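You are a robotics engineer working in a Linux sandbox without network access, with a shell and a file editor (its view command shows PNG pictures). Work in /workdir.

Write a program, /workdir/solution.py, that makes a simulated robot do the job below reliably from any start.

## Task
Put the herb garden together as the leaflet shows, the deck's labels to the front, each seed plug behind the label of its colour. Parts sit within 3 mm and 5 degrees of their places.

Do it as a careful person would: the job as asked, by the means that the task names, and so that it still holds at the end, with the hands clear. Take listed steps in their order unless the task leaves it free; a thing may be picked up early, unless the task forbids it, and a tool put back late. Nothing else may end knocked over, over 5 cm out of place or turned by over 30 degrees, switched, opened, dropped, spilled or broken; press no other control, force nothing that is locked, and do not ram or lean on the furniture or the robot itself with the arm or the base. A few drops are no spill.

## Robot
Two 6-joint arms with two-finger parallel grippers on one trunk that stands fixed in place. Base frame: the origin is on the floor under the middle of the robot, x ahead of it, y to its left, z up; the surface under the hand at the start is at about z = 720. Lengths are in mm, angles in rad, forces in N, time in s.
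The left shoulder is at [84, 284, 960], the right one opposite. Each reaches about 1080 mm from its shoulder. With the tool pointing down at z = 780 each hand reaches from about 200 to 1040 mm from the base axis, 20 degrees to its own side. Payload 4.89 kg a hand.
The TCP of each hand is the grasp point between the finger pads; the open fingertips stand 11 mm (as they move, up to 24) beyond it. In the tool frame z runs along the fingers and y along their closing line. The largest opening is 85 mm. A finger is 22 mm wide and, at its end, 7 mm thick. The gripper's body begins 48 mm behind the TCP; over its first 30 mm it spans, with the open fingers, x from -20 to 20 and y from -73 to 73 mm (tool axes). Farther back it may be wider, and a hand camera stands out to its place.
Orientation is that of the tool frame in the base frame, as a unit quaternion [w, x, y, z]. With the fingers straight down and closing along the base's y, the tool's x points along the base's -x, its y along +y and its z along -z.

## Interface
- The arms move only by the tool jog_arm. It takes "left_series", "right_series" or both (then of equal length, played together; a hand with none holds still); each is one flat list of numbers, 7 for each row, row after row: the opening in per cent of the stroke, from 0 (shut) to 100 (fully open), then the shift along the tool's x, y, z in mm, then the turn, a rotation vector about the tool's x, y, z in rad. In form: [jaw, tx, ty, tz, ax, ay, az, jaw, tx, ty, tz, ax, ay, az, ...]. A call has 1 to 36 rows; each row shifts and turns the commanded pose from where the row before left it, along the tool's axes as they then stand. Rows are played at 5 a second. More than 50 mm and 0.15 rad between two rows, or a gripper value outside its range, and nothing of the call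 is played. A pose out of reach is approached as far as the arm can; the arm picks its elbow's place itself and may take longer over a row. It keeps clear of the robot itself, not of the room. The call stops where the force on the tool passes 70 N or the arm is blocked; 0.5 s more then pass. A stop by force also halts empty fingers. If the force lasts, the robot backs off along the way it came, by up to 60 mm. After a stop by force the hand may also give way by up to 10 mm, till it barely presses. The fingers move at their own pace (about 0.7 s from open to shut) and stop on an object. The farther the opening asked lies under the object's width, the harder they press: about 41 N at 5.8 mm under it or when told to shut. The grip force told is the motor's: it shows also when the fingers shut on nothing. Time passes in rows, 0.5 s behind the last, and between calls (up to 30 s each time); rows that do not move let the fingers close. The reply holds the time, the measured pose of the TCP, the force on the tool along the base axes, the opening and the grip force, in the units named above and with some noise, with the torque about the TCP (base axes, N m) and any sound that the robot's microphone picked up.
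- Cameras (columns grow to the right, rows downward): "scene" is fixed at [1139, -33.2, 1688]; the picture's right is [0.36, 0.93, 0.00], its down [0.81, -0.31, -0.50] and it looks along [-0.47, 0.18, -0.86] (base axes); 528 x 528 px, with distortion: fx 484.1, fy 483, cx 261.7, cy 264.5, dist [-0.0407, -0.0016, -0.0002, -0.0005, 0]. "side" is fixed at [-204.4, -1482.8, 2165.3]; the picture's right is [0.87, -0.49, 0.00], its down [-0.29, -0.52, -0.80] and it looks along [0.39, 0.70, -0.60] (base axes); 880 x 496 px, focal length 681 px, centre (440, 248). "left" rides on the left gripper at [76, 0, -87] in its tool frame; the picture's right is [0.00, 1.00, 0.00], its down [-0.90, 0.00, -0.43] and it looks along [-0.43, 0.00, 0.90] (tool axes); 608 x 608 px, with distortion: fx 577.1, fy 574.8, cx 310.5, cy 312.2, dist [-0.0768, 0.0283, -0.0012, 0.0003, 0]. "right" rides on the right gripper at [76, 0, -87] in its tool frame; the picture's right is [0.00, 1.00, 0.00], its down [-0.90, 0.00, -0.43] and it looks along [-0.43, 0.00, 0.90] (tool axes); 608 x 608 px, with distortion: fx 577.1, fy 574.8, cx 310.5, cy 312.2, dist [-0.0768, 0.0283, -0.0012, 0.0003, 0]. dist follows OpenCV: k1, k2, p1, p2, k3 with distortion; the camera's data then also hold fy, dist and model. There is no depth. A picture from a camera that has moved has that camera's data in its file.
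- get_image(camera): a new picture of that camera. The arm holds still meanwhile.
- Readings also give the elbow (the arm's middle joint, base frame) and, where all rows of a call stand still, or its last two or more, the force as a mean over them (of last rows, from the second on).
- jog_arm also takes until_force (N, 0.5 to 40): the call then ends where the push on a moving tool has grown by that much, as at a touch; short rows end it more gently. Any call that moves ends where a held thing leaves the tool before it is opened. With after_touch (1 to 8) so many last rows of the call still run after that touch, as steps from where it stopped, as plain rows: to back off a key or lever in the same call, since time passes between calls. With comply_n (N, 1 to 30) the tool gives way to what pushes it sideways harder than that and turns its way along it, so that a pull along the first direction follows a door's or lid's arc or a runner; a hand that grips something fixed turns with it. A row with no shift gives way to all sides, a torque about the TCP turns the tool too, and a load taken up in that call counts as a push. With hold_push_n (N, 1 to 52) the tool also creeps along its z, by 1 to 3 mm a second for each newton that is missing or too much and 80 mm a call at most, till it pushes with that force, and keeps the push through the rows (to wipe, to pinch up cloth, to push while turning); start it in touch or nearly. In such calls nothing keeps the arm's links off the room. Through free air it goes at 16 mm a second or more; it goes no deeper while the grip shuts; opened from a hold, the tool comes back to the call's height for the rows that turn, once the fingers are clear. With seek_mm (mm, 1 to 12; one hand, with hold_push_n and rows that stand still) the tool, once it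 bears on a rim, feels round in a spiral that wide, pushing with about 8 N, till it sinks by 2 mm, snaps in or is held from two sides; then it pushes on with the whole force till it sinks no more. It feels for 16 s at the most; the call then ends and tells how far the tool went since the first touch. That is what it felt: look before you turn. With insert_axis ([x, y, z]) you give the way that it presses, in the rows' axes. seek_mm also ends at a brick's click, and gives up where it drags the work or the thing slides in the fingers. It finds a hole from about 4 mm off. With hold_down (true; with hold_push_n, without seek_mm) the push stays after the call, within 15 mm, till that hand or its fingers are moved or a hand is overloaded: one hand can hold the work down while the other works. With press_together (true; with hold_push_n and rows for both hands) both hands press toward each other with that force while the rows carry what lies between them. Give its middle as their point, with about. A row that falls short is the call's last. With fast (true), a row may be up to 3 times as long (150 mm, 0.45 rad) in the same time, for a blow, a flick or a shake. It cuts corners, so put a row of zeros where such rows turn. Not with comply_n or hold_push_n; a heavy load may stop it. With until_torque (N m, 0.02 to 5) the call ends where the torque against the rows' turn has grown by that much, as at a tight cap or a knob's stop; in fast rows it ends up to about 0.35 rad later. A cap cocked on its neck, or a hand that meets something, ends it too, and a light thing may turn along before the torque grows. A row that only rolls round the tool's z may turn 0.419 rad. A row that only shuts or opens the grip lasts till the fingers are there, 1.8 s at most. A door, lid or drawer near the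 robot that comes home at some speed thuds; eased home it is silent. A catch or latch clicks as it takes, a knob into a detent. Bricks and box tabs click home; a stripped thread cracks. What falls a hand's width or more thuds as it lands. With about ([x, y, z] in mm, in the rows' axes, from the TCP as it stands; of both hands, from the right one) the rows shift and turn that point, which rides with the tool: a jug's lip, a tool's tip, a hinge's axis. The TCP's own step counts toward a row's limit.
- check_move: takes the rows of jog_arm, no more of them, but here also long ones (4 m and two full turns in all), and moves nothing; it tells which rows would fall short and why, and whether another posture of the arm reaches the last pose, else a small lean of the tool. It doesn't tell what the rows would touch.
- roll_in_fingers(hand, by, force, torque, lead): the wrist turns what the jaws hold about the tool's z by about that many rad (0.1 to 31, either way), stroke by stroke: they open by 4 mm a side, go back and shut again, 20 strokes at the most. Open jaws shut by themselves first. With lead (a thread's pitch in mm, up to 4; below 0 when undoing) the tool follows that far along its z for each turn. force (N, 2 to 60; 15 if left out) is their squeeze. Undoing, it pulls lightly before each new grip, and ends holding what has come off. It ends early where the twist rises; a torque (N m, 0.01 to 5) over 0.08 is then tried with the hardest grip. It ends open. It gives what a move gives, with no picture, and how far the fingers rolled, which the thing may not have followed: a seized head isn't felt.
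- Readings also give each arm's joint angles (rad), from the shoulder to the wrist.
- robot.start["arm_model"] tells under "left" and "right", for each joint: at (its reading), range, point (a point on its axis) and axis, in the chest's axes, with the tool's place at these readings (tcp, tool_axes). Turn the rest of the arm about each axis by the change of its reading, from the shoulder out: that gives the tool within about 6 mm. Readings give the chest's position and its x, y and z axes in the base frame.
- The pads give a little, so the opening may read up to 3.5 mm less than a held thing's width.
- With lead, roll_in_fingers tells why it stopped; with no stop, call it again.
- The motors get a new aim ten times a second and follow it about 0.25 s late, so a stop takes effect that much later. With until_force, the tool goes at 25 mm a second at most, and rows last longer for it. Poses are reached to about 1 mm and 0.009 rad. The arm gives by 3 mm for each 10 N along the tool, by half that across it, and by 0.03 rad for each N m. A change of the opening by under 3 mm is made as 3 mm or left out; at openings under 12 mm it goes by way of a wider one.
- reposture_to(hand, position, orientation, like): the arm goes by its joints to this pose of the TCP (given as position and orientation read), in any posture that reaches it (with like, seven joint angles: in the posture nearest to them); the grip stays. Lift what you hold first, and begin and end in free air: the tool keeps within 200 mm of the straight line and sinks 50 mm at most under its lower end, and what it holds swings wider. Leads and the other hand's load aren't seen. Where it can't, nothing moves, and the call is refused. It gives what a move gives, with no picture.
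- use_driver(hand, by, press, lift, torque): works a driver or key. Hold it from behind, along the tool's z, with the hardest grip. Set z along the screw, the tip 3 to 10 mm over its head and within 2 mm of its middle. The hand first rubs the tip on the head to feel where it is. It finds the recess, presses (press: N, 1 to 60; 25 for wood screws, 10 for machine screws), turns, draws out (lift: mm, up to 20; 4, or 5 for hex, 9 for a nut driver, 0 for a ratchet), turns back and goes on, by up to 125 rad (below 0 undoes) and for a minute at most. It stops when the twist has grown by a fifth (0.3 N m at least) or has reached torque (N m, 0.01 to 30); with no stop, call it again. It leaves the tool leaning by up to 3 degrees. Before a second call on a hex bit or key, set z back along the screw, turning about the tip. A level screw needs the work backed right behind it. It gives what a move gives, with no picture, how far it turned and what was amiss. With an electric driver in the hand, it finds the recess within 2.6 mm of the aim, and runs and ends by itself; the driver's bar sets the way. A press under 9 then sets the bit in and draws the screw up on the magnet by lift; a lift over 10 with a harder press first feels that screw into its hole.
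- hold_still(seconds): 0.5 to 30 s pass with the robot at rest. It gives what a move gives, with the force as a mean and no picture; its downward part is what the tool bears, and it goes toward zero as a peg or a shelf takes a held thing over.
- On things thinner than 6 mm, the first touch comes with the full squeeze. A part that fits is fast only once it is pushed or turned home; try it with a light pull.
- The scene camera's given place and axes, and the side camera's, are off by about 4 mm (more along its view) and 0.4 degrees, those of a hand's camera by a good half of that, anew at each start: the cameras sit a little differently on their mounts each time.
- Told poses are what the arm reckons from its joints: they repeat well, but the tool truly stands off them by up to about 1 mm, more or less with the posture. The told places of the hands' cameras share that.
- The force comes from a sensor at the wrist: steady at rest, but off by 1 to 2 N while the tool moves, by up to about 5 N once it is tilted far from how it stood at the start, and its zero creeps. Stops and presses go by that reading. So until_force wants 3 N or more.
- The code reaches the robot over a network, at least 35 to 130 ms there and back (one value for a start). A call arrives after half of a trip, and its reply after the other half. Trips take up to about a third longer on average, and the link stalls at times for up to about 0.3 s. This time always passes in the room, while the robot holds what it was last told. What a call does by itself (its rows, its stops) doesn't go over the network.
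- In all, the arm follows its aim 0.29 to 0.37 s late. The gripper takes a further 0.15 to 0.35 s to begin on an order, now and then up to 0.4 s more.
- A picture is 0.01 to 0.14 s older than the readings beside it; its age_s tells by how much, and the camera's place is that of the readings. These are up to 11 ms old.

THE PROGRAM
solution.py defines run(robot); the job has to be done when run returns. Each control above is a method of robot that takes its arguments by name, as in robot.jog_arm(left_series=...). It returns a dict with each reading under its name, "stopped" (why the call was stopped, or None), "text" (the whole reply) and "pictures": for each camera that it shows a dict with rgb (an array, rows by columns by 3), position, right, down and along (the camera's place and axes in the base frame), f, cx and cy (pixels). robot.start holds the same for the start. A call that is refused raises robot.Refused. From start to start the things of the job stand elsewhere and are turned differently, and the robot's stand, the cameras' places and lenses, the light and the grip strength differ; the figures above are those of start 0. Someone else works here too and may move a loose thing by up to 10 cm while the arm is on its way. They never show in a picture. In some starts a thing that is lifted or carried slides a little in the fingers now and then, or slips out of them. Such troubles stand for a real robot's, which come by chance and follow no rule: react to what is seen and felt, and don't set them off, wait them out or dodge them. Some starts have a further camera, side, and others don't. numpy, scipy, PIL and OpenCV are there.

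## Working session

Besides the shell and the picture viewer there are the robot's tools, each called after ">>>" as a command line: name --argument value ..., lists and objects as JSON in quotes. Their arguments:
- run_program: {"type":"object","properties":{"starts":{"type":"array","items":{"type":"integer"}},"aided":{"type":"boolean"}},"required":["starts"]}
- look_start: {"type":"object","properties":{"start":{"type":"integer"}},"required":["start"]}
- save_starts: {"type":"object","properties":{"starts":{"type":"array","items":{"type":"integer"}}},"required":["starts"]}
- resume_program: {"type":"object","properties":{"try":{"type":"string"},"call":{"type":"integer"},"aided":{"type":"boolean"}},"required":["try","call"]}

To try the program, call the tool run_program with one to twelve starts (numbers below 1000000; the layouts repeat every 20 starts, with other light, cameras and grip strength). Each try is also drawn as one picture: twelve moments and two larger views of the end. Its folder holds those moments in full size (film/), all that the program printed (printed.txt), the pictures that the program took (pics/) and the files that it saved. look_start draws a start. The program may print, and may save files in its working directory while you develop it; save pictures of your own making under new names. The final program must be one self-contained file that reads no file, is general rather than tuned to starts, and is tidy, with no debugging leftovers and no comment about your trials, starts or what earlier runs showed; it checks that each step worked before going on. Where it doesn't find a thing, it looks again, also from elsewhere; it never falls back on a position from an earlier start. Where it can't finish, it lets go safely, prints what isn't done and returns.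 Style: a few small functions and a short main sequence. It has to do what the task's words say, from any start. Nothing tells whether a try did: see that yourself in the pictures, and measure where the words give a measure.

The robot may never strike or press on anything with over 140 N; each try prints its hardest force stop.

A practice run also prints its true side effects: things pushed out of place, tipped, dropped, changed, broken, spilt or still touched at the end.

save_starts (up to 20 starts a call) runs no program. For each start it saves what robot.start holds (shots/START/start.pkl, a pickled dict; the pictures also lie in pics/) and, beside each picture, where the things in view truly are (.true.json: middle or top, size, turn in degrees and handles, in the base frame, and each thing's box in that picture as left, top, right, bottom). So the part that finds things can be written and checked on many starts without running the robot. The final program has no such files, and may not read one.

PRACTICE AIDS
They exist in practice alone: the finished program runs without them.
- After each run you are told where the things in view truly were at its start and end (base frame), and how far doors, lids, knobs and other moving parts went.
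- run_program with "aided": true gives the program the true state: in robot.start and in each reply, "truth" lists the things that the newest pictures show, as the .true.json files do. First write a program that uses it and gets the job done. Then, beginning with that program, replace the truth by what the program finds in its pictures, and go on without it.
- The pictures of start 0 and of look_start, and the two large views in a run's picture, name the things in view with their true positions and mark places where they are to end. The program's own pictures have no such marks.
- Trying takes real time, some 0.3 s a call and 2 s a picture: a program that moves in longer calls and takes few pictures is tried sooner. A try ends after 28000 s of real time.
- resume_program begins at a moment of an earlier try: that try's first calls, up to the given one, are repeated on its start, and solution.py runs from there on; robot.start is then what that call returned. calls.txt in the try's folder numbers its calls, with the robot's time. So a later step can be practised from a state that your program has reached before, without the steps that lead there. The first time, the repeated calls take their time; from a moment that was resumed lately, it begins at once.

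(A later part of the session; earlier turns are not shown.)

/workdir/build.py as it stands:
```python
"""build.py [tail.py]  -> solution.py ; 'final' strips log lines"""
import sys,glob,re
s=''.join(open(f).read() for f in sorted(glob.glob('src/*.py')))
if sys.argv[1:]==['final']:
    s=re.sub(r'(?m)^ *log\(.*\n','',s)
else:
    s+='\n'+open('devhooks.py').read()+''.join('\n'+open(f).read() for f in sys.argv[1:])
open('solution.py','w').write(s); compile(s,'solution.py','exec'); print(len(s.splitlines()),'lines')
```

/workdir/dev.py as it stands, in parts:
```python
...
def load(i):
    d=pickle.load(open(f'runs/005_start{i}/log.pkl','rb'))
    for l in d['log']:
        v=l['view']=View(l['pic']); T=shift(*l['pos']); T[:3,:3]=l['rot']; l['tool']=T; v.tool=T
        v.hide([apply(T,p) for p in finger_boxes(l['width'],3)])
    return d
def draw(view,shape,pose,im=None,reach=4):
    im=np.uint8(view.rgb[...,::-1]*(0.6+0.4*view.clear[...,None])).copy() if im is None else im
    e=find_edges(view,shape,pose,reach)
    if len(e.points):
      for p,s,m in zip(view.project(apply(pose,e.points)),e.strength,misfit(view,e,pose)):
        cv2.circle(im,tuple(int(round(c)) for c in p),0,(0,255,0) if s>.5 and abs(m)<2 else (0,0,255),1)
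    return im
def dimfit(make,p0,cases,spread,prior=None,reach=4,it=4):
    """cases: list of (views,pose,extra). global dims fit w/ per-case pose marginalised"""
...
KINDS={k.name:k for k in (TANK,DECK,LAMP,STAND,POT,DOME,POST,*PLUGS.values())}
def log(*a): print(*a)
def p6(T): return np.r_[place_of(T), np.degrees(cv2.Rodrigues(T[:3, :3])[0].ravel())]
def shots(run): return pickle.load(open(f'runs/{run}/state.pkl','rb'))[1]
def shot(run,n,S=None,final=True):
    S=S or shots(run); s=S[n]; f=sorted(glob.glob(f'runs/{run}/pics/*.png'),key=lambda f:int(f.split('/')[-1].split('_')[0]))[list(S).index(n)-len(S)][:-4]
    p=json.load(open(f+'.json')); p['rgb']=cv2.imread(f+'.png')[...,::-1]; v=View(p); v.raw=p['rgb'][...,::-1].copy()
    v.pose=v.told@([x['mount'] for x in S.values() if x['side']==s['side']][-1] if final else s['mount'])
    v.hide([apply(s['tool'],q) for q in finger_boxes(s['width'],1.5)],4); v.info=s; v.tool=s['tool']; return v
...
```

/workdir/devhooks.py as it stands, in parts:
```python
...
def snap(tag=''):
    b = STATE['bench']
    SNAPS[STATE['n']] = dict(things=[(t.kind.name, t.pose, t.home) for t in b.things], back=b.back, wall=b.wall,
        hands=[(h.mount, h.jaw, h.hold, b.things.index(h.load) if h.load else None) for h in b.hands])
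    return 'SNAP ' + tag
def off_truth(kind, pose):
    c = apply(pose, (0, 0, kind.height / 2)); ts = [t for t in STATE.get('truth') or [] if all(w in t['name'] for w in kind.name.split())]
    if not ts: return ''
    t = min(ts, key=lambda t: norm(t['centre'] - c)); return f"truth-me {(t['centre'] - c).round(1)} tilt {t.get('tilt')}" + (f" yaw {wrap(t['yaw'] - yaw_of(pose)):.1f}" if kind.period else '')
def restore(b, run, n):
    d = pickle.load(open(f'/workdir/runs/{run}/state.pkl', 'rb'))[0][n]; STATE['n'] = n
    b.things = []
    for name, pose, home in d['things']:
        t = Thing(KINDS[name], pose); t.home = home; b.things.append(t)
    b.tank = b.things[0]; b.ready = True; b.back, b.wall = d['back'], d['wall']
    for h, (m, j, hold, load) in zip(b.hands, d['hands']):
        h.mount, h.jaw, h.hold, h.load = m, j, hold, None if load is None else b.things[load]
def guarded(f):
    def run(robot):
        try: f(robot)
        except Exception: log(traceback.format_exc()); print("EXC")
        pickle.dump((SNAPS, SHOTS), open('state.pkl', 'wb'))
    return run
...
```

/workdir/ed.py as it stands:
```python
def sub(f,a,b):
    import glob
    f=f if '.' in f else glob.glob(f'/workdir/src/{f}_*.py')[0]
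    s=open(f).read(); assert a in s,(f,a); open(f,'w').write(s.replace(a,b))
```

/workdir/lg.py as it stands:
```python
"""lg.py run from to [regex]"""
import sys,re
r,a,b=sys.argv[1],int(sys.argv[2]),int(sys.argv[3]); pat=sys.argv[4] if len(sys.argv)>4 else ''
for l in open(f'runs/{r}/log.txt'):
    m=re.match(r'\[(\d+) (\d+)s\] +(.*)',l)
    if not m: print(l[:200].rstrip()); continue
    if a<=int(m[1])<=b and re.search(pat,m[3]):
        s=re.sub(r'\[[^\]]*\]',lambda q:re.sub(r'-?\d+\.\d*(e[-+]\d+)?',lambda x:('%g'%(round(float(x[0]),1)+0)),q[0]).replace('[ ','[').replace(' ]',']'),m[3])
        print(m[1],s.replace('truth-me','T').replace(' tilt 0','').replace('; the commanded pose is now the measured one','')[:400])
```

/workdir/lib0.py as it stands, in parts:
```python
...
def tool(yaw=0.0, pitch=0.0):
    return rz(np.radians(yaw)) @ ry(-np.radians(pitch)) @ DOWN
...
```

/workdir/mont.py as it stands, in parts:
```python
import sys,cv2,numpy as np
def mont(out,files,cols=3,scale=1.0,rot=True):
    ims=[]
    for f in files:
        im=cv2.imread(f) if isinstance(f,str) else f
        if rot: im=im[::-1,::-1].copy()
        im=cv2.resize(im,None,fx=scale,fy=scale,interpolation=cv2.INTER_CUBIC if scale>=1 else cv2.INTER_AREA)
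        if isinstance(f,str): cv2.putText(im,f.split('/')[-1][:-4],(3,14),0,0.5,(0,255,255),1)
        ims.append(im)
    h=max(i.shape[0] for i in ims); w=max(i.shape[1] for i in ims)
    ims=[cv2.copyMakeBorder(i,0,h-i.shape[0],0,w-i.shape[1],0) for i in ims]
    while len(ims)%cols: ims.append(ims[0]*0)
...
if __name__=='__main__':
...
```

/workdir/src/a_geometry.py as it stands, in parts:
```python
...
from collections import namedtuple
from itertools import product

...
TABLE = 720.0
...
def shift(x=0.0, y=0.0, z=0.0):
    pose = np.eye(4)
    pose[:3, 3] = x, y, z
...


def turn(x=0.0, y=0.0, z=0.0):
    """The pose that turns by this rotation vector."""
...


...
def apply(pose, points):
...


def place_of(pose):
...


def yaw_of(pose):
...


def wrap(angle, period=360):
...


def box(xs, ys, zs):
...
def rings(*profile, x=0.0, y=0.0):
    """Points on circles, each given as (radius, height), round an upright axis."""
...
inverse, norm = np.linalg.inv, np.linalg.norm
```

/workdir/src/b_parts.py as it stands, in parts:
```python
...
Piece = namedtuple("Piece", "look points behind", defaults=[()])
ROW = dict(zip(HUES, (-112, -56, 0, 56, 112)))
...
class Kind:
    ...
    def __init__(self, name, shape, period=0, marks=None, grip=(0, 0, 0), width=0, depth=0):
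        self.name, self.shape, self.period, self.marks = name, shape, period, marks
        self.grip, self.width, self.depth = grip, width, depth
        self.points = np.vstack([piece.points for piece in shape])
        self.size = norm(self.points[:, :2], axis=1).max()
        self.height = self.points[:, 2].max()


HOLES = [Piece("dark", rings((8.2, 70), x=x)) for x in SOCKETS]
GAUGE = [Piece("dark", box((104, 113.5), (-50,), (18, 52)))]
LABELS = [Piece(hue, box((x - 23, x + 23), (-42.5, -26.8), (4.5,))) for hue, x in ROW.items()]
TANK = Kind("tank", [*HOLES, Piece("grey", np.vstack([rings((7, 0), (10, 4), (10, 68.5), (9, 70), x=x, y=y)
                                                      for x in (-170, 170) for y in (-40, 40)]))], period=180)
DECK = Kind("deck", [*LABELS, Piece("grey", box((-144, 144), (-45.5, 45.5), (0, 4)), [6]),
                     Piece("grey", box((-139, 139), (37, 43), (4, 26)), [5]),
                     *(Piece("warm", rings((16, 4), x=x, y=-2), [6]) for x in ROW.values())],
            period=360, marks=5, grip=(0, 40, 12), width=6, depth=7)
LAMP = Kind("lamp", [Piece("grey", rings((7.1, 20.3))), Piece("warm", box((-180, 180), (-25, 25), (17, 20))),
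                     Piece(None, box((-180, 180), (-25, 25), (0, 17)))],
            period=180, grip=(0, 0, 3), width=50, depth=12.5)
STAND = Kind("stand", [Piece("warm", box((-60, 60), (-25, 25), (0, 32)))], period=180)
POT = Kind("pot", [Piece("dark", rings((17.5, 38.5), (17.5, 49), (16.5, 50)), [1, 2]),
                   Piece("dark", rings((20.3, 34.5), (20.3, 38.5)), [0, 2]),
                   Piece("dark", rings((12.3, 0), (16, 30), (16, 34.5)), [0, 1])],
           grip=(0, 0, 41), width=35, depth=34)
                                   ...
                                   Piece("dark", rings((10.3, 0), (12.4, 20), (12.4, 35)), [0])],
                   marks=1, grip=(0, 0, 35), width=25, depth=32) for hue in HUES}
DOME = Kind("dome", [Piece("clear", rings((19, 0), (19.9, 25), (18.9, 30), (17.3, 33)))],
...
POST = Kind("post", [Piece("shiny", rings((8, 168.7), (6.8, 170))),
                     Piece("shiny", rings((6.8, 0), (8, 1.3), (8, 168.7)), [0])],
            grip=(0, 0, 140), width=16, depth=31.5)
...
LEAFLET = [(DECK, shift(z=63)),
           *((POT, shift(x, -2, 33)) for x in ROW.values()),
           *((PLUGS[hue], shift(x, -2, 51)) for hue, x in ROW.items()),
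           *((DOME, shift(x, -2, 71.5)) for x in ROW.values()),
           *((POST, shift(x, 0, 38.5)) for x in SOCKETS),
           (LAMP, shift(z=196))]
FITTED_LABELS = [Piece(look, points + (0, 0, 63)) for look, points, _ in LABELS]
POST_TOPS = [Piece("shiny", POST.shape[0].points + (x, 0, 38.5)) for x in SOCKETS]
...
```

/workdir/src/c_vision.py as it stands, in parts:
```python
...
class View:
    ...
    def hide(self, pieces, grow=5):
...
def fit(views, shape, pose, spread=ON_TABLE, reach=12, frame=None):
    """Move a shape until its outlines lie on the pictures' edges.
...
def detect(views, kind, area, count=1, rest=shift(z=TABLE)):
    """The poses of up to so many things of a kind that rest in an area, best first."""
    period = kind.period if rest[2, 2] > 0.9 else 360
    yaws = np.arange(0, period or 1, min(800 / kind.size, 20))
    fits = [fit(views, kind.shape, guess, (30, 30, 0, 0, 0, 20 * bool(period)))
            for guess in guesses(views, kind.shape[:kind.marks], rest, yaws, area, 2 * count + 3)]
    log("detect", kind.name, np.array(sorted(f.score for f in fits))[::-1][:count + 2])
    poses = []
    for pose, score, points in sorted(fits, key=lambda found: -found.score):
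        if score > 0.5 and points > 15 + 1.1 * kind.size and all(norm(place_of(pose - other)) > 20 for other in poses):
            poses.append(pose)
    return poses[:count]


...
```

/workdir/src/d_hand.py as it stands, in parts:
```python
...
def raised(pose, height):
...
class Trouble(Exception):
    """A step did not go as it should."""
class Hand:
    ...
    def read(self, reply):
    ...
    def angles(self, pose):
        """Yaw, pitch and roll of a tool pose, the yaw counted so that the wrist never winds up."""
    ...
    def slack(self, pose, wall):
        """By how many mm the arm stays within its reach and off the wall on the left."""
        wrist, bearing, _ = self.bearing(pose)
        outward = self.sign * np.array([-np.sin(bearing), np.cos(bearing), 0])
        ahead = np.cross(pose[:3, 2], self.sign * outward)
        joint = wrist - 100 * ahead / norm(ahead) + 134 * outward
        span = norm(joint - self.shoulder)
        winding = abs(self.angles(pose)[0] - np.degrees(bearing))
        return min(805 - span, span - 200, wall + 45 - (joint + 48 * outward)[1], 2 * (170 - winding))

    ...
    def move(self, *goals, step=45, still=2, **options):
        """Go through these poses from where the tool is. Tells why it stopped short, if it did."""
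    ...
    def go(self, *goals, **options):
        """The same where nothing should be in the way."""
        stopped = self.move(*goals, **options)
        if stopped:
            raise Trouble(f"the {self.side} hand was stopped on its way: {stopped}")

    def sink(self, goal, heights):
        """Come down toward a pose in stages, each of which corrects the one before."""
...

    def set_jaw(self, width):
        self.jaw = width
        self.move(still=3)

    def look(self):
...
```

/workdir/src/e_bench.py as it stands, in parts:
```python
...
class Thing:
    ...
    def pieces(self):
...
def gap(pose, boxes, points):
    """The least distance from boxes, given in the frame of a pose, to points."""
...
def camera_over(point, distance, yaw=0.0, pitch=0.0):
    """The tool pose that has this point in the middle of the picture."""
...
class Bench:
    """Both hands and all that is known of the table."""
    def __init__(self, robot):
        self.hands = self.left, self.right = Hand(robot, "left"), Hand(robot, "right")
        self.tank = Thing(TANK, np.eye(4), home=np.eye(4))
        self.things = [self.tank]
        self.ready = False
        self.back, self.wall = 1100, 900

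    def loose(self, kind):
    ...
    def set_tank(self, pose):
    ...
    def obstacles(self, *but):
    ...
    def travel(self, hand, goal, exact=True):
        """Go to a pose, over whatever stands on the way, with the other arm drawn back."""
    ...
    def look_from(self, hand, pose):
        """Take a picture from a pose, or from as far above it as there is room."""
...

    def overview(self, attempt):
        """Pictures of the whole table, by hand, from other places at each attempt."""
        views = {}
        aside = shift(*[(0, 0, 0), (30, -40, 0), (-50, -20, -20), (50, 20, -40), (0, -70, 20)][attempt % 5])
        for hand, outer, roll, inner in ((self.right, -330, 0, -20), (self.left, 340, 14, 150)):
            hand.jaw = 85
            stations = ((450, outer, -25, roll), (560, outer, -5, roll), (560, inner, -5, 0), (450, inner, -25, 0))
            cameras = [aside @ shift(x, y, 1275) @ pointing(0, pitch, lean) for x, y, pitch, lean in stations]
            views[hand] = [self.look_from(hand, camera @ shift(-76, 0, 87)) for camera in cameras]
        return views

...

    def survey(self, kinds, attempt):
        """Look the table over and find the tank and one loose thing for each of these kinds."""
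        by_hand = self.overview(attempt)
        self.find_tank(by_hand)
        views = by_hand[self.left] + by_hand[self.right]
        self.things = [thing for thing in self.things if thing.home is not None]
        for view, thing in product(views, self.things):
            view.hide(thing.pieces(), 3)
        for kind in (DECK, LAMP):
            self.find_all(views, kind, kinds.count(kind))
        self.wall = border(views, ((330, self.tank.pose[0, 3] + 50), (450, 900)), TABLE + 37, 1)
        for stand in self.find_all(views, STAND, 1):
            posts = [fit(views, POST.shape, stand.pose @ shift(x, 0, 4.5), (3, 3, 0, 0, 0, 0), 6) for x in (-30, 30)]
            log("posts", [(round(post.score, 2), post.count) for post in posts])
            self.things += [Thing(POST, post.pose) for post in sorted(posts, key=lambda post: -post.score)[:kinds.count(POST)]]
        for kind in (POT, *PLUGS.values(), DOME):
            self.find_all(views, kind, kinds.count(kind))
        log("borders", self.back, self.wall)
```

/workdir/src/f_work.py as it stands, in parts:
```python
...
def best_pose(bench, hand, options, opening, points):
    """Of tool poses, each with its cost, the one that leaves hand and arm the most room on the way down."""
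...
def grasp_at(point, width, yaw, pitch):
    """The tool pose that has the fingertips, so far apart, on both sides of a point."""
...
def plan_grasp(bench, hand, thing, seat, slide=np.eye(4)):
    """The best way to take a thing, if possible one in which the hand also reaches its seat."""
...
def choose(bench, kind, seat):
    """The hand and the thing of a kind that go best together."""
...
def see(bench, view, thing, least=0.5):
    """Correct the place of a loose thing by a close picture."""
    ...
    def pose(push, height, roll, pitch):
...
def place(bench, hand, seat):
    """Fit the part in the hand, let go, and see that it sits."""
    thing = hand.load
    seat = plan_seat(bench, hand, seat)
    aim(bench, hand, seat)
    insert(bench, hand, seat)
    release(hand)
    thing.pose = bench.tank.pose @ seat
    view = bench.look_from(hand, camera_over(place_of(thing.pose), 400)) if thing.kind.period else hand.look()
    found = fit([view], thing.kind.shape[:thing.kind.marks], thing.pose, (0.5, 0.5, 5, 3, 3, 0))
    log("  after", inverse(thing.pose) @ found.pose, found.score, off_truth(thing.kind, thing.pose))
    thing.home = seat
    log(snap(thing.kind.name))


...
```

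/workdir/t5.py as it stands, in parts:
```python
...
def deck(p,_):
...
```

View /workdir/v/a.png

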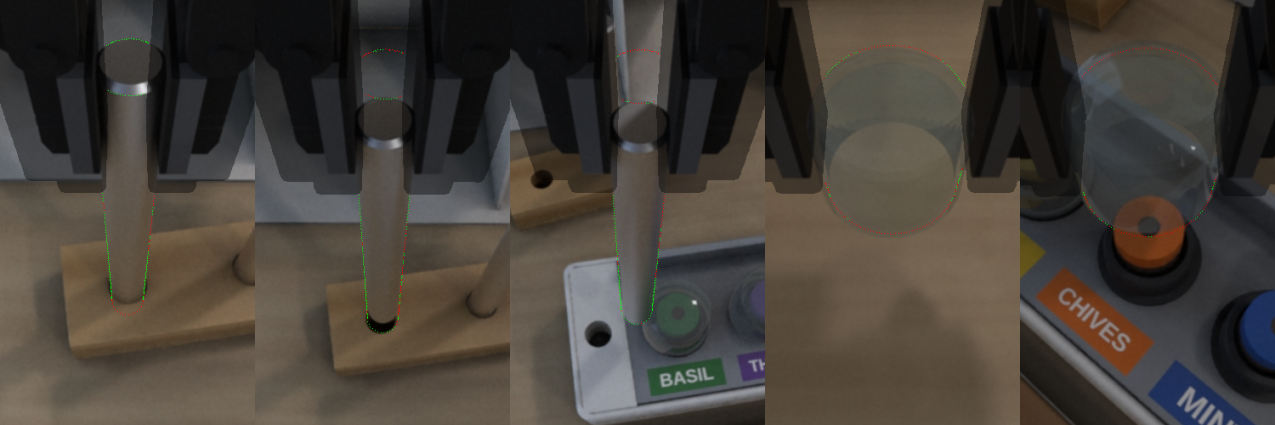

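```bash
cd /workdir && ls -l --time-style=full-iso runs/016*/state.pkl | cut -c30-
cat > t11.py <<'E'
from dev import *
import collections
R=collections.defaultdict(list)
for run in sys.argv[1:]:
    S=shots(run); last=None
    for n,s in S.items():
        if not s['load']: continue
        k=KINDS[s['load']]; v=shot(run,n,S); P=v.tool@s['hold']; F=v.tool@shift(z=15)
        stage=0 if last is None or not np.allclose(last,s['hold']) else min(stage+1,2); last=s['hold']
        if stage==0:
            f=fit([v],k.shape[:k.marks],P,(3,3,0,0,0,0),16); R[k.name[-4:],0].append(np.r_[p6(inverse(F)@f.pose@inverse(P)@F)[[0,1,2,4]],f.score]); continue
        fs=[fit([v],k.shape[:k.marks],raised(P,-z),(.3,1,5,0,3,0),16,F) for z in (0,7,14,21)]
        f=max(fs,key=lambda f:f.score-0.1*(f is not fs[0])); d=p6(inverse(F)@f.pose@inverse(P)@F)
        if abs(d[2])>2 or abs(d[4])>4: print(run,n,k.name,d,np.array([f.score for f in fs]))
        else: R[k.name[-4:],stage].append(np.r_[d[[0,1,2,4]],f.score])
for k in sorted(R): a=np.array(R[k]); print(k,len(a),'mean',a.mean(0),'sd',a.std(0),'min score %.2f'%a[:,-1].min())
E
python3 t11.py 016_start0 016_start3 016_start6 016_start12
```

```text
29 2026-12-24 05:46:53.694471882 +0000 runs/016_start0/state.pkl
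85 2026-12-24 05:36:15.348653016 +0000 runs/016_start12/state.pkl
79 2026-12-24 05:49:17.477064467 +0000 runs/016_start3/state.pkl
14 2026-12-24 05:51:00.306712338 +0000 runs/016_start6/state.pkl
016_start0 55 deck [-0.43  0.54 -2.05 -0.    0.46  0.  ] [0.96 0.96 0.04 0.05]
016_start0 57 deck [-0.47  1.   -2.16  0.    0.47 -0.  ] [0.97 0.97 0.04 0.05]
016_start0 288 dome [ 0.19  0.18  0.27 -0.    5.58  0.  ] [0.96 0.76 0.74 0.29]
016_start0 306 dome [ 0.2  -0.45  0.06 -0.    6.49 -0.  ] [0.92 0.58 0.91 0.25]
016_start0 308 dome [ 0.34 -0.42  0.15 -0.    7.17 -0.  ] [0.76 0.42 0.3  0.32]
016_start0 324 dome [ 0.05 -0.94  0.19  0.    4.01 -0.  ] [0.94 0.68 0.68 0.21]
016_start0 343 dome [ 0.15  0.69  0.37 -0.    5.39 -0.  ] [0.94 0.64 0.94 0.2 ]
016_start0 364 dome [ 0.26 -0.54  0.48  0.    5.45  0.  ] [0.63 0.57 0.29 0.22]
016_start3 61 deck [ 0.14  0.74  3.96 -0.   -2.23  0.  ] [1.   0.99 0.98 0.04]
016_start3 63 deck [-0.57  0.9   2.88  0.   -1.86 -0.  ] [1.   1.   0.41 0.03]
016_start3 65 deck [-0.5   0.93  3.35  0.   -1.99  0.  ] [1.   1.   0.41 0.03]
016_start3 252 green plug [-0.26  2.09 -2.81  0.    5.75  0.  ] [0.97 0.   0.1  0.1 ]
016_start3 340 dome [ 0.28  1.22 -0.01  0.    6.66  0.  ] [0.92 0.62 0.62 0.57]
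016_start3 342 dome [0.25 1.29 0.5  0.   5.64 0.  ] [0.57 0.55 0.55 0.16]
016_start3 358 dome [0.18 0.82 0.36 0.   5.28 0.  ] [0.92 0.67 0.7  0.26]
016_start3 360 dome [ 0.54  1.2   0.98 -0.    7.45  0.  ] [0.76 0.68 0.68 0.36]
016_start3 376 dome [ 0.23  0.63 -0.23 -0.    5.78  0.  ] [0.96 0.72 0.73 0.97]
016_start3 394 dome [ 0.17  1.66  0.31 -0.    5.23  0.  ] [0.92 0.72 0.74 0.94]
016_start3 412 dome [ 0.11  1.07  0.35 -0.    5.16  0.  ] [0.89 0.76 0.74 0.24]
016_start3 414 dome [ 0.41  0.63  0.53 -0.    7.23  0.  ] [0.59 0.52 0.24 0.26]
016_start6 55 deck [-0.09  1.06 -2.32 -0.    0.36 -0.  ] [0.93 0.92 0.   0.  ]
016_start6 57 deck [-0.09  0.86 -2.66 -0.    0.28  0.  ] [0.93 0.   0.   0.  ]
016_start6 270 blue plug [-0.26  2.13 -1.77  0.    5.24 -0.  ] [1.   1.   0.09 0.09]
016_start6 286 dome [ 0.18  1.33 -0.18 -0.    4.93  0.  ] [0.96 0.71 0.22 0.24]
016_start6 304 dome [ 0.21  1.79  0.24 -0.    6.35 -0.  ] [0.98 0.67 0.65 0.29]
016_start6 306 dome [ 0.09  2.08 -0.56  0.    4.02  0.  ] [0.77 0.57 0.34 0.34]
016_start6 322 dome [ 0.16  0.78  0.04 -0.    5.24 -0.  ] [0.85 0.59 0.63 0.27]
016_start6 340 dome [ 0.17  0.16  0.12  0.    5.13 -0.  ] [0.95 0.71 0.7  0.25]
016_start6 342 dome [ 0.    0.21 -2.86  0.    1.95 -0.  ] [0.74 0.72 0.31 0.32]
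016_start6 359 dome [ 0.16  1.28 -0.1   0.    5.37 -0.  ] [0.95 0.68 0.66 0.2 ]
016_start6 378 post [-0.    0.03 18.69 -0.   -0.16  0.  ] [0.54 0.54 0.83 0.83]
016_start6 380 post [ 0.01  0.17 20.73 -0.   -0.08 -0.  ] [0.52 0.5  0.56 0.72]
('deck', 0) 5 mean [-0.68 -0.17 -0.    0.    0.97] sd [0.37 0.54 0.   0.   0.02] min score 0.95
('deck', 1) 4 mean [-0.11 -0.14 -1.08  0.05  0.99] sd [0.06 0.36 0.39 0.38 0.01] min score 0.98
('deck', 2) 4 mean [-0.17 -0.13 -1.34 -0.33  0.95] sd [0.12 0.45 0.41 0.16 0.05] min score 0.90
('dome', 0) 15 mean [0.55 0.52 0.   0.   0.66] sd [0.67 0.77 0.01 0.   0.08] min score 0.52
('dome', 1) 1 mean [0.01 0.23 0.68 3.72 0.96] sd [0. 0. 0. 0. 0.] min score 0.96
('dome', 2) 8 mean [ 0.04  0.61 -0.01  2.41  0.69] sd [0.07 0.62 0.45 1.48 0.11] min score 0.54
('lamp', 0) 4 mean [-0.14 -0.5  -0.    0.    0.67] sd [0.07 0.17 0.   0.   0.1 ] min score 0.56
('lamp', 1) 3 mean [-0.5  -0.61  0.14 -1.67  0.87] sd [0.12 0.35 0.43 0.42 0.04] min score 0.83
('lamp', 2) 6 mean [-0.47 -0.5   0.11 -1.69  0.87] sd [0.06 0.22 0.58 0.39 0.04] min score 0.81
('plug', 0) 15 mean [-0.02  0.84  0.    0.    0.98] sd [0.31 1.09 0.01 0.   0.06] min score 0.77
('plug', 1) 15 mean [-0.12  0.79 -0.17  1.92  1.  ] sd [0.06 1.   0.38 1.17 0.  ] min score 1.00
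('plug', 2) 13 mean [-0.11  0.66  0.16  1.45  1.  ] sd [0.05 1.06 0.43 0.78 0.  ] min score 1.00
('post', 0) 7 mean [-0.27 -0.27  0.01  0.    0.74] sd [0.12 0.24 0.04 0.   0.09] min score 0.59
('post', 1) 6 mean [-0.01 -0.37 -0.13  0.09  0.8 ] sd [0.05 0.32 0.64 0.05 0.06] min score 0.66
('post', 2) 6 mean [ 0.01 -0.29 -0.26  0.05  0.84] sd [0.06 0.25 0.6  0.06 0.06] min score 0.75
('pot', 0) 19 mean [ 0.44 -0.8   0.    0.    0.75] sd [0.18 0.45 0.   0.   0.04] min score 0.65
('pot', 1) 19 mean [-0.31 -0.72  0.92  0.07  0.86] sd [0.06 0.39 0.42 0.26 0.11] min score 0.55
('pot', 2) 19 mean [-0.21 -0.67  0.77  0.03  0.68] sd [0.09 0.45 0.44 0.42 0.08] min score 0.54
```

```bash
cd /workdir && cat > t12.py <<'E'
from dev import *
import collections
C=collections.defaultdict(list)
for run in ['016_start0','016_start3','016_start6','016_start12']:
    S=shots(run); last=None; ns=list(S)
    for i,(n,s) in enumerate(S.items()):
        if not s['load']: continue
        stage=0 if last is None or not np.allclose(last,s['hold']) else stage+1; last=s['hold']
        if stage!=1 or (run,n) in (('016_start3',61),('016_start6',378)): continue
        k=KINDS[s['load']]; v=shot(run,n,S); P=v.tool@s['hold']; key=k.name[-4:]
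        if len(C[key])>=24: continue
        P=fit([v],k.shape[:k.marks],P,(0,2,0,0,0,0),16,v.tool).pose
        C[key].append(([v],P,k.name.split()[0])); C[key].append(([shot(run,ns[i-2],S)],S[ns[i-1]]['tool']@s['hold'],k.name.split()[0]))
M={'pot':(lambda p,e:[Piece("dark", rings((p[0], p[5]), (p[0], p[1]-1), (p[2], p[1])), [1, 2]),Piece("dark", rings((p[3], p[4]), (p[3], p[5])), [0, 2]),Piece("dark", rings((p[6], 0), (p[7], 30), (p[7], p[4])), [0, 1])],[17.5,50,16.5,20.3,34.5,38.5,12.3,16]),
'dome':(lambda p,e:[Piece("clear", rings((p[0], 0), (p[1], 25), (p[2], 30), (p[3], 33)))],[19,19.9,18.9,17.3]),
'plug':(lambda p,e:[Piece(e, rings((p[0], p[1]), (p[0], p[2]))),Piece("dark", rings((p[3], 0), (p[4], 20), (p[4], 35)), [0])],[12.4,35.4,43.6,10.3,12.4]),
'deck':(lambda p,e:[Piece(hue, box((x - p[0], x + p[0]), (p[1],p[2]), (p[3],))) for hue, x in ROW.items()],[23,-42.5,-26.8,4.5]),
'lamp':(lambda p,e:[Piece("grey", rings((p[0], p[1]))), Piece("warm", box((-180, 180), (-p[2], p[2]), (p[3], p[3]+.1)))],[7.1,20.3,25,19])}
ims=[]
for k,(mk,p0) in M.items():
    print(k); p,poses=dimfit(mk,p0,C[k],(.05,.3,0,0,0,0),it=2,reach=5)
    for j in (0,len(poses)-2): ims.append(draw(C[k][j][0][0],mk(p,C[k][j][2]),poses[j])[::-1,::-1][50:450,104:504])
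mont('v/a.png',ims,5,0.62,False)
E
python3 t12.py
```

```text
pot
[17.46 49.66 16.81 20.17 34.87 39.28 12.31 16.4 ] score 0.86
[17.47 49.35 16.96 20.16 35.25 39.5  12.31 16.44] score 0.92
dome
[19.01 19.96 18.91 17.11] score 0.58
[19.03 20.02 18.89 16.95] score 0.62
plug
[12.33 35.36 43.59 10.21 12.36] score 0.96
[12.32 35.39 43.52 10.18 12.36] score 0.97
deck
[ 22.7  -41.98 -26.5    5.43] score 0.83
[ 22.73 -41.82 -26.41   5.63] score 0.99
lamp
[ 7.15 20.45 25.11 18.42] score 0.91
[ 7.16 20.46 25.13 18.22] score 0.92
```

View /workdir/v/a.png

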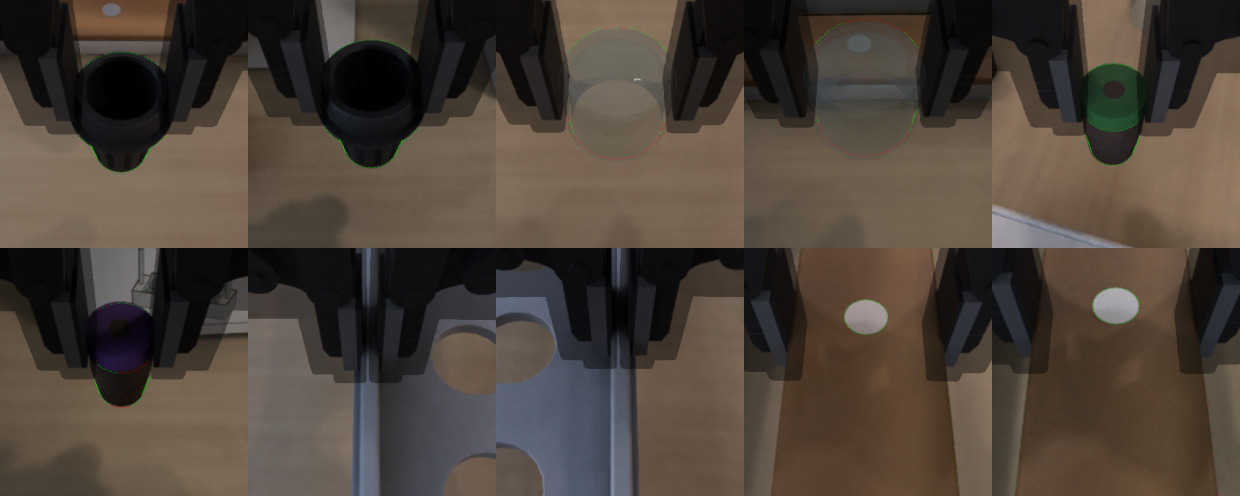

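```bash
cd /workdir && python3 - <<'E'
s=open('t12.py').read()
s=s.replace("for k,(mk,p0) in M.items():","""M={'dome':(lambda p,e:[Piece("clear", rings((p[0], p[4]), (p[1], 25), (p[2], 30), (p[3], 33)))],[19,19.9,18.9,17.3,3]),'pot':(M['pot'][0],[17.47,49.35,16.96,20.16,35.25,39.5,12.31,16.44])}
for k,(mk,p0) in M.items():""").replace('it=2,reach=5','it=3,reach=7')
exec(s)
E
```

```text
dome
[18.94 19.96 18.92 17.11  0.94] score 0.54
[18.93 20.01 18.9  16.94  0.17] score 0.60
[18.92 20.04 18.89 16.83 -0.3 ] score 0.64
pot
[17.51 49.3  16.94 20.16 35.42 39.6  12.31 16.49] score 0.96
[17.54 49.17 16.98 20.16 35.49 39.65 12.31 16.51] score 0.98
[17.58 49.06 17.02 20.16 35.51 39.67 12.31 16.52] score 0.99
```

```bash
cd /workdir && python3 - <<'E'
from ed import sub
sub('b','box((x - 23, x + 23), (-42.5, -26.8), (4.5,))','box((x - 22.7, x + 22.7), (-41.8, -26.4), (5.5,))')
sub('b','(-45.5, 45.5), (0, 4))','(-45.5, 45.5), (0, 5))'); sub('b','(37, 43), (4, 26))','(37, 43), (5, 26))'); sub('b','rings((16, 4), x=x, y=-2)','rings((16, 5), x=x, y=-2)')
sub('b','rings((17.5, 38.5), (17.5, 49), (16.5, 50))','rings((17.5, 39.6), (17.5, 48.2), (17, 49.2))')
sub('b','rings((20.3, 34.5), (20.3, 38.5))','rings((20.2, 35.5), (20.2, 39.6))'); sub('b','(16, 30), (16, 34.5))','(16.5, 30), (16.5, 35.5))')
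sub('b','rings((7.1, 20.3))), Piece("warm", box((-180, 180), (-25, 25), (17, 20)))','rings((7.15, 20.4))), Piece("warm", box((-180, 180), (-25, 25), (17, 18.5)))')
sub('b','grip=(0, 0, 35), width=25','grip=(0, 0, 34), width=25')
sub('t11.py','k.shape[:k.marks]','k.shape')
sub('t11.py','(.3,1,5,0,3,0)','(.3,1,5,0,3*(k.size+k.height>100),0)')
E
python3 t11.py 016_start0 016_start3 016_start6 016_start12
```

```text
016_start3 61 deck [ 0.97  1.12  3.66  0.   -2.32 -0.  ] [0.74 0.75 0.76 0.4 ]
016_start3 63 deck [-0.16  0.49  3.8   0.   -2.18  0.  ] [0.77 0.77 0.77 0.29]
016_start3 65 deck [-0.1   0.66  4.05  0.   -2.22  0.  ] [0.69 0.68 0.68 0.35]
016_start3 360 dome [-0.42  1.07  7.83  0.    0.    0.  ] [0.53 0.66 0.69 0.23]
016_start3 414 dome [0.17 0.61 6.78 0.   0.   0.  ] [0.38 0.51 0.21 0.17]
016_start6 115 pot [-0.91 -0.72  3.57  0.    0.    0.  ] [0.77 0.49 0.49 0.51]
016_start6 342 dome [ 0.32  0.07 -2.95  0.    0.    0.  ] [0.76 0.43 0.31 0.26]
016_start6 378 post [-0.    0.03 18.69 -0.   -0.16  0.  ] [0.54 0.54 0.83 0.83]
016_start6 380 post [ 0.01  0.17 20.73 -0.   -0.08 -0.  ] [0.52 0.5  0.56 0.72]
('deck', 0) 5 mean [ 0.26  0.02 -0.    0.    0.77] sd [0.2  0.68 0.   0.   0.03] min score 0.73
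('deck', 1) 4 mean [ 0.55 -0.34 -0.09 -1.33  0.66] sd [0.12 0.35 0.42 0.6  0.09] min score 0.60
('deck', 2) 8 mean [-0.08 -0.34  0.15 -1.78  0.56] sd [0.36 0.25 0.28 0.74 0.05] min score 0.51
('dome', 0) 15 mean [0.55 0.52 0.   0.   0.66] sd [0.67 0.77 0.01 0.   0.08] min score 0.52
('dome', 1) 15 mean [ 1.27  0.59 -0.31  0.    0.83] sd [0.14 0.66 0.23 0.   0.07] min score 0.70
('dome', 2) 12 mean [0.41 0.59 0.13 0.   0.61] sd [0.31 0.75 0.69 0.   0.12] min score 0.41
('lamp', 0) 4 mean [-0.07 -0.52 -0.    0.    0.99] sd [0.07 0.1  0.   0.   0.01] min score 0.98
('lamp', 1) 3 mean [-0.22 -0.6   0.15 -0.43  0.97] sd [0.13 0.33 0.38 0.38 0.04] min score 0.92
('lamp', 2) 6 mean [-0.21 -0.5   0.16 -0.39  0.98] sd [0.15 0.21 0.52 0.31 0.03] min score 0.94
('plug', 0) 15 mean [-0.13  0.69  0.    0.    0.95] sd [0.27 0.78 0.   0.   0.07] min score 0.76
('plug', 1) 15 mean [-0.44  0.73  0.49  0.    0.97] sd [0.13 0.74 0.35 0.   0.05] min score 0.83
('plug', 2) 15 mean [-0.25  0.76  0.33  0.    0.78] sd [0.27 0.82 0.58 0.   0.08] min score 0.67
('post', 0) 7 mean [-0.27 -0.27  0.01  0.    0.74] sd [0.12 0.24 0.04 0.   0.09] min score 0.59
('post', 1) 6 mean [-0.01 -0.37 -0.13  0.09  0.8 ] sd [0.05 0.32 0.64 0.05 0.06] min score 0.66
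('post', 2) 6 mean [ 0.01 -0.29 -0.26  0.05  0.84] sd [0.06 0.25 0.6  0.06 0.06] min score 0.75
('pot', 0) 19 mean [ 0.24 -0.77  0.    0.    0.97] sd [0.2  0.43 0.   0.   0.08] min score 0.66
('pot', 1) 18 mean [-0.07 -0.7   0.31  0.    1.  ] sd [0.22 0.4  0.4  0.   0.  ] min score 0.99
('pot', 2) 19 mean [-0.12 -0.66  0.29  0.    0.8 ] sd [0.23 0.45 0.34 0.   0.05] min score 0.71
```

```bash
cd /workdir && python3 - <<'E'
from ed import sub
sub('a','from itertools','from contextlib import suppress\nfrom itertools')
sub('b','''        self.name, self.shape, self.period, self.marks = name, shape, period, marks
''','''        self.name, self.shape, self.period, self.marks = name, shape, period, shape[:marks]
''')
sub('b','''        self.height = self.points[:, 2].max()
''','''        self.height = self.points[:, 2].max()
        self.long = max(self.size, self.height) > 100
''')
sub('c','kind.shape[:kind.marks]','kind.marks')
sub('d','''        return min(805 - span, span - 200, wall + 45 - (joint + 48 * outward)[1], 2 * (170 - winding))''',
'''        apart = norm(wrist[:2] - self.rest[:2, 3] * (1, -1))
        return min(805 - span, span - 190, wall + 45 - (joint + 48 * outward)[1], 2 * (170 - winding), apart - 240)''')
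sub('d','within its reach and off the wall on the left.','within its reach, off the wall on the left and off the resting arm.')
sub('d','''        if stopped:
            raise Trouble(f"the {self.side} hand was stopped on its way: {stopped}")''','''        if stopped or norm(place_of(self.pose - goals[-1])) > 8:
            raise Trouble(f"the {self.side} hand did not get to its goal ({stopped or 'out of reach'})")''')
sub('d','''    def set_jaw(self, width):''','''    def holds(self):
        return bool(self.load) and abs(self.width - self.load.kind.width) < 3

    def release(self):
        """Open the fingers a little and draw the hand up."""
        self.load = None
        self.set_jaw(min(self.width + 9, 85))
        self.move(raised(self.pose, 80), step=30)

    def set_jaw(self, width):''')
sub('e','''    def overview(self, attempt):
        """Pictures of the whole table, by hand, from other places at each attempt."""
        views = {}
        aside = shift(*[(0, 0, 0), (30, -40, 0), (-50, -20, -20), (50, 20, -40), (0, -70, 20)][attempt % 5])
''','''    def overview(self):
        """Pictures of the whole table, by hand, from other places each time."""
        views, aside = {}, shift(*next(self.asides))
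''')
sub('e','''        self.ready = False
''','''        self.ready = False
        self.asides = cycle([(0, 0, 0), (30, -40, 0), (-40, -20, -20), (50, 10, -40), (0, -70, 20)])
''')
sub('a','from itertools import product','from itertools import cycle, product')
sub('e','def survey(self, kinds, attempt):','def survey(self, kinds):'); sub('e','self.overview(attempt)','self.overview()')
s=open('src/f_work.py').read()
a=s.index('def see')
s=s[:a]+'''def see(bench, view, thing):
    """Correct the place of a loose thing by a close picture."""
    kind = thing.kind
    found = fit([view], kind.marks, thing.pose, (30, 30, 0, 0, 0, 20 * bool(kind.period)), 16)
    log("see", kind.name, place_of(found.pose - thing.pose), found.score, off_truth(kind, found.pose))
    if found.score < 0.45:
        bench.things.remove(thing)
        raise Trouble(f"the {kind.name} is no longer where it was")
    thing.pose = found.pose


def make_room(bench, hand, thing, seat):
    """Slide the deck or the lamp, with the fingertips on it, to where the hand can take it."""
    kind, others = thing.kind, bench.obstacles(thing)
    for length, angle in product((20, 35, 50, 70), (180, 225, 135, 270, 90, 315, 45, 0)):
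        slide = length * turn(z=angle)[:3, 0]
        free = all(gap(shift(*slide * share) @ thing.pose, [kind.points], others) > 8 for share in (0.5, 1))
        if free and plan_grasp(bench, hand, thing, seat, shift(*slide)).merit > -3:
            break
    else:
        return
    spots = [(0, 0, 20)] if kind is LAMP else [(0, -33, 5), (0, 21, 5)]
    options = [(abs(pitch) / 4 + abs(yaw) / 60, grasp_at(apply(thing.pose, spot), 85, yaw, pitch))
               for spot, pitch, yaw in product(spots, (0, 15, -15), wrap(yaw_of(thing.pose) + np.array([90, -90])))]
    touch = best_pose(bench, hand, options, 85, others).pose
    log("make room", kind.name, slide, touch)
    if touch is None:
        return
    hand.jaw = 85
    see(bench, bench.look_from(hand, touch @ shift(z=-250)), thing)
    hand.go(raised(touch, 35))
    hand.sink(touch, [6])
    see(bench, hand.look(), thing)
    hand.move(raised(touch, -4), step=2, until_force=4)
    hand.move(still=3, hold_push_n=10)
    hand.move(shift(*slide) @ hand.pose, step=5, still=0, hold_push_n=10)
    hand.go(raised(hand.pose, 50))
    thing.pose = shift(*slide) @ thing.pose


def check_hold(hand):
    """See that the part is still in the fingers and how it sits there now. Gives the picture of what lies behind."""
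    kind = hand.load.kind
    if not hand.holds():
        raise Trouble(f"the {kind.name} has slipped out of the hand")
    view = hand.look()
    spread = np.r_[0.3, 1, 5, np.array([0.3, 3, 0.3]) * kind.long]
    fits = [fit([view], kind.marks, raised(hand.load.pose, -drop), spread, 16, hand.pose @ shift(z=15))
            for drop in (0, 7, 14, 21)]
    seen = max(fits, key=lambda found: found.score + 0.15 * (found is fits[0]))
    log("hold", inverse(hand.pose) @ seen.pose @ inverse(hand.hold), seen.score, hand.width, off_truth(kind, seen.pose))
    if seen.score > 0.7:
        hand.load.pose, hand.hold = seen.pose, inverse(hand.pose) @ seen.pose
    view.hide(hand.load.pieces(), 8)
    return view


def pick(bench, kind, seat):
    """Take up a thing of a kind. Tells the hand that holds it."""
    hand, thing = choose(bench, kind, seat)
    if kind in (DECK, LAMP) and plan_grasp(bench, hand, thing, seat).merit < -5:
        make_room(bench, hand, thing, seat)
    merit, grasp = plan_grasp(bench, hand, thing, seat)
    if grasp is None:
        raise Trouble(f"there is no room to take the {kind.name}")
    log("PICK", kind.name, hand.side, place_of(thing.pose), merit, hand.angles(grasp))
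    hand.jaw, local = kind.width + 14, inverse(thing.pose) @ grasp
    see(bench, bench.look_from(hand, grasp @ shift(z=-90 - kind.size * bool(kind.period))), thing)
    grasp, hand.source = thing.pose @ local, thing.pose
    hand.go(raised(grasp, 40))
    hand.sink(grasp, (15, 0))
    see(bench, hand.look(), thing)
    hand.set_jaw(max(kind.width - 10, 0))
    hand.load, hand.hold = thing, inverse(shift(*place_of(hand.pose - grasp)) @ grasp) @ hand.source
    if not hand.holds():
        raise Trouble(f"the fingers have missed the {kind.name}")
    hand.go(raised(hand.pose, 60), step=20)
    check_hold(hand)
    return hand


def set_down(bench, hand, pose):
    """Lower the part in the hand to a pose, or where it is if the way is barred, and let go once it bears."""
    goal = pose @ inverse(hand.hold)
    with suppress(Trouble):
        bench.travel(hand, raised(goal, 45))
        hand.sink(goal, [35])
    hand.move(raised(hand.pose, goal[2, 3] - hand.pose[2, 3] - 5), step=3, until_force=5)
    hand.release()


def pass_over(bench, hand):
    """Set the part down where both hands reach it."""
    points = bench.obstacles(hand.load)[:, :2]
    spot = max(product(range(360, 620, 20), range(-160, 161, 20)),
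               key=lambda spot: min(norm(points - spot, axis=1).min(), hand.load.kind.size + 60) - abs(spot[1]) / 20)
    set_down(bench, hand, shift(*spot, TABLE) @ turn(z=yaw_of(hand.load.pose)))


# ---------------------------------------------------------------- fitting

def plan_seat(bench, hand, seat):
    """The best tool pose for the part in its seat, of all that the part's shape allows."""
    kind = hand.load.kind
    poses = [bench.tank.pose @ seat @ turn(z=spin) @ inverse(hand.hold) for spin in range(0, 360, kind.period or 10)]
    options = [(abs(hand.angles(pose)[0] + 5 * hand.sign) / 30, pose) for pose in poses]
    under = [thing for thing in bench.things if thing.home is not None and norm((thing.home - seat)[:2, 3]) < 1]
    return best_pose(bench, hand, options, kind.width + 9, bench.obstacles(hand.load, *under)).pose


def measure_tank(bench, views, marks, seat):
    found = fit(views, marks, bench.tank.pose, (5, 5, 0, 0, 0, 1), 24, bench.tank.pose @ seat)
    log("aim", inverse(bench.tank.pose) @ found.pose, found.score, found.count, off_truth(TANK, found.pose))
    if found.score > 0.5:
        bench.set_tank(found.pose)
    return found.score > 0.5


def aim(bench, hand, seat):
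    """Measure the tank anew, by the marks next to a seat and with the hand that brings the part."""
    kind = hand.load.kind
    marks = {DECK: HOLES, POST: HOLES, LAMP: POST_TOPS}.get(kind, FITTED_LABELS)
    stations = [(-125, -75, 100), (125, -75, 100)] if kind.period else [(30 * (kind is POST), 0, kind.depth + 35)]
    views = []
    for station in stations:
        bench.travel(hand, bench.tank.pose @ shift(*station) @ seat @ inverse(hand.hold), exact=False)
        views.append(check_hold(hand))
    if not measure_tank(bench, views, marks, seat):
        raise Trouble("the tank is no longer where it was")


def lead_deck(bench, hand):
    """Dip a back corner of the deck into the tank, bring it into the tank's corner, and level the deck."""
    def pose(aside, back, height, roll, pitch):
        corner = shift(144 + aside, 45.5 + back, height) @ turn(x=-roll, y=pitch)
        return bench.tank.pose @ corner @ shift(-144, -45.5) @ inverse(hand.hold)

    hand.go(pose(-3, -3, 100, 7, 2))
    hand.sink(pose(-3, -3, 66, 7, 2), (18, 9))
    for step in ((-3, -3, 66, 7, 2), (0.3, 1, 66, 7, 2), (0.3, 1, 65.5, 7, 0), (0.3, 1.5, 64.5, 0, 0)):
        hand.go(pose(*step), step=1.5, until_force=15)
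        log("lead", step, inverse(pose(*step)) @ hand.pose, hand.force, hand.torque)


def insert(bench, hand, seat):
    """Lower the part until it bears on its seat, feeling round where it catches on the rim."""
    kind, goal = hand.load.kind, bench.tank.pose @ seat @ inverse(hand.hold)
    if kind is DECK:
        lead_deck(bench, hand)
    else:
        hand.go(raised(goal, kind.depth + 20))
        hand.sink(goal, (kind.depth + 10, kind.depth + 4))
    bears = hand.move(raised(goal, -7), step=2.5, until_force=5)
    log("insert", bool(bears), place_of(hand.pose - goal), hand.width)
    if hand.pose[2, 3] > goal[2, 3] + 2.2 and kind is not DECK and hand.holds():
        stopped = hand.move(still=3, hold_push_n=8, seek_mm=3, insert_axis=(-hand.pose[2, :3]).tolist())
        log("SEEK", place_of(hand.pose - goal), bool(stopped))
    if not bears or hand.pose[2, 3] > goal[2, 3] + 2.2 or not hand.holds():
        raise Trouble(f"the {kind.name} has not found its seat")


def place(bench, hand, seat):
    """Fit the part in the hand, let go, and see that it sits."""
    thing, kind, tool = hand.load, hand.load.kind, plan_seat(bench, hand, seat)
    if tool is None:
        raise Trouble(f"there is no room to fit the {kind.name}")
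    seat = inverse(bench.tank.pose) @ tool @ hand.hold
    aim(bench, hand, seat)
    insert(bench, hand, seat)
    hand.release()
    view = bench.look_from(hand, camera_over(place_of(thing.pose), 400)) if kind.period else hand.look()
    measure_tank(bench, [view], HOLES if kind is DECK else FITTED_LABELS, seat)
    thing.pose = bench.tank.pose @ seat
    found = fit([view], kind.marks, thing.pose, (2, 2, 0, 0, 0, 0), 8)
    log("after", place_of(found.pose - thing.pose), found.score, off_truth(kind, thing.pose))
    if found.score < 0.2 or norm(place_of(found.pose - thing.pose)) > 3.5:
        log("AFTERBAD")
    thing.home = seat
    log(snap(kind.name))


def assemble(bench, kind, seat):
    """Bring one part from the table to its seat."""
    hand = pick(bench, kind, seat)
    if plan_seat(bench, hand, seat) is None:
        pass_over(bench, hand)
        hand = pick(bench, kind, seat)
    place(bench, hand, seat)


def let_go(bench):
    """Put what a hand still holds back where it came from, and forget the place of what it has lost."""
    for hand in bench.hands:
        if hand.holds():
            set_down(bench, hand, hand.source)
        elif hand.load or hand.pose[2, 3] < TABLE + 300:
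            bench.things = [thing for thing in bench.things if thing is not hand.load]
            hand.release()


def run(robot):
    bench, todo, failures = Bench(robot), list(LEAFLET), 0
    log(resume(bench, todo))
    while todo and failures < 3:
        kinds = [kind for kind, _ in todo]
        try:
            if failures > 1 or not bench.ready or len(bench.loose(kinds[0])) < kinds.count(kinds[0]):
                bench.survey(kinds)
                log(snap("survey"))
            assemble(bench, *todo[0])
            todo, failures = todo[1:], 0
        except (Trouble, robot.Refused) as trouble:
            log("TROUBLE", trouble)
            print(f"Trouble: {trouble}")
            failures += 1
            let_go(bench)
    for hand in bench.hands:
        with suppress(Trouble):
            bench.travel(hand, hand.rest)
    print("Not fitted: " + ", ".join(kind.name for kind, _ in todo) if todo else "The herb garden is put together.")
'''
open('src/f_work.py','w').write(s)
sub('devhooks.py','def guarded(f):','''RESUME = None
def resume(b, todo):
    if RESUME:
        restore(b, *RESUME); del todo[:sum(t.home is not None for t in b.things) - 1]
    return 'begin'
def guarded(f):''')
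E
cat > sm.py <<'E'
"""sm.py prefix : one-glance summary of runs"""
import sys,glob,re,subprocess
for d in sorted(glob.glob(f'runs/{sys.argv[1]}*'),key=lambda d:int(d.split('start')[1])):
    L=open(d+'/log.txt').read(); print('==',d[5:],'fitted',len(re.findall(r'SNAP (?!survey)',L)),'borders',re.findall(r'borders (\d+)\S* (\d+)',L)[:1],flush=True)
    subprocess.run(f"python3 lg.py {d[5:]} 0 9999 '{sys.argv[2] if len(sys.argv)>2 else 'TROUBLE|SEEK|AFTERBAD'}' | cut -c1-130",shell=True)
E
python3 build.py
```

```text
998 lines
```

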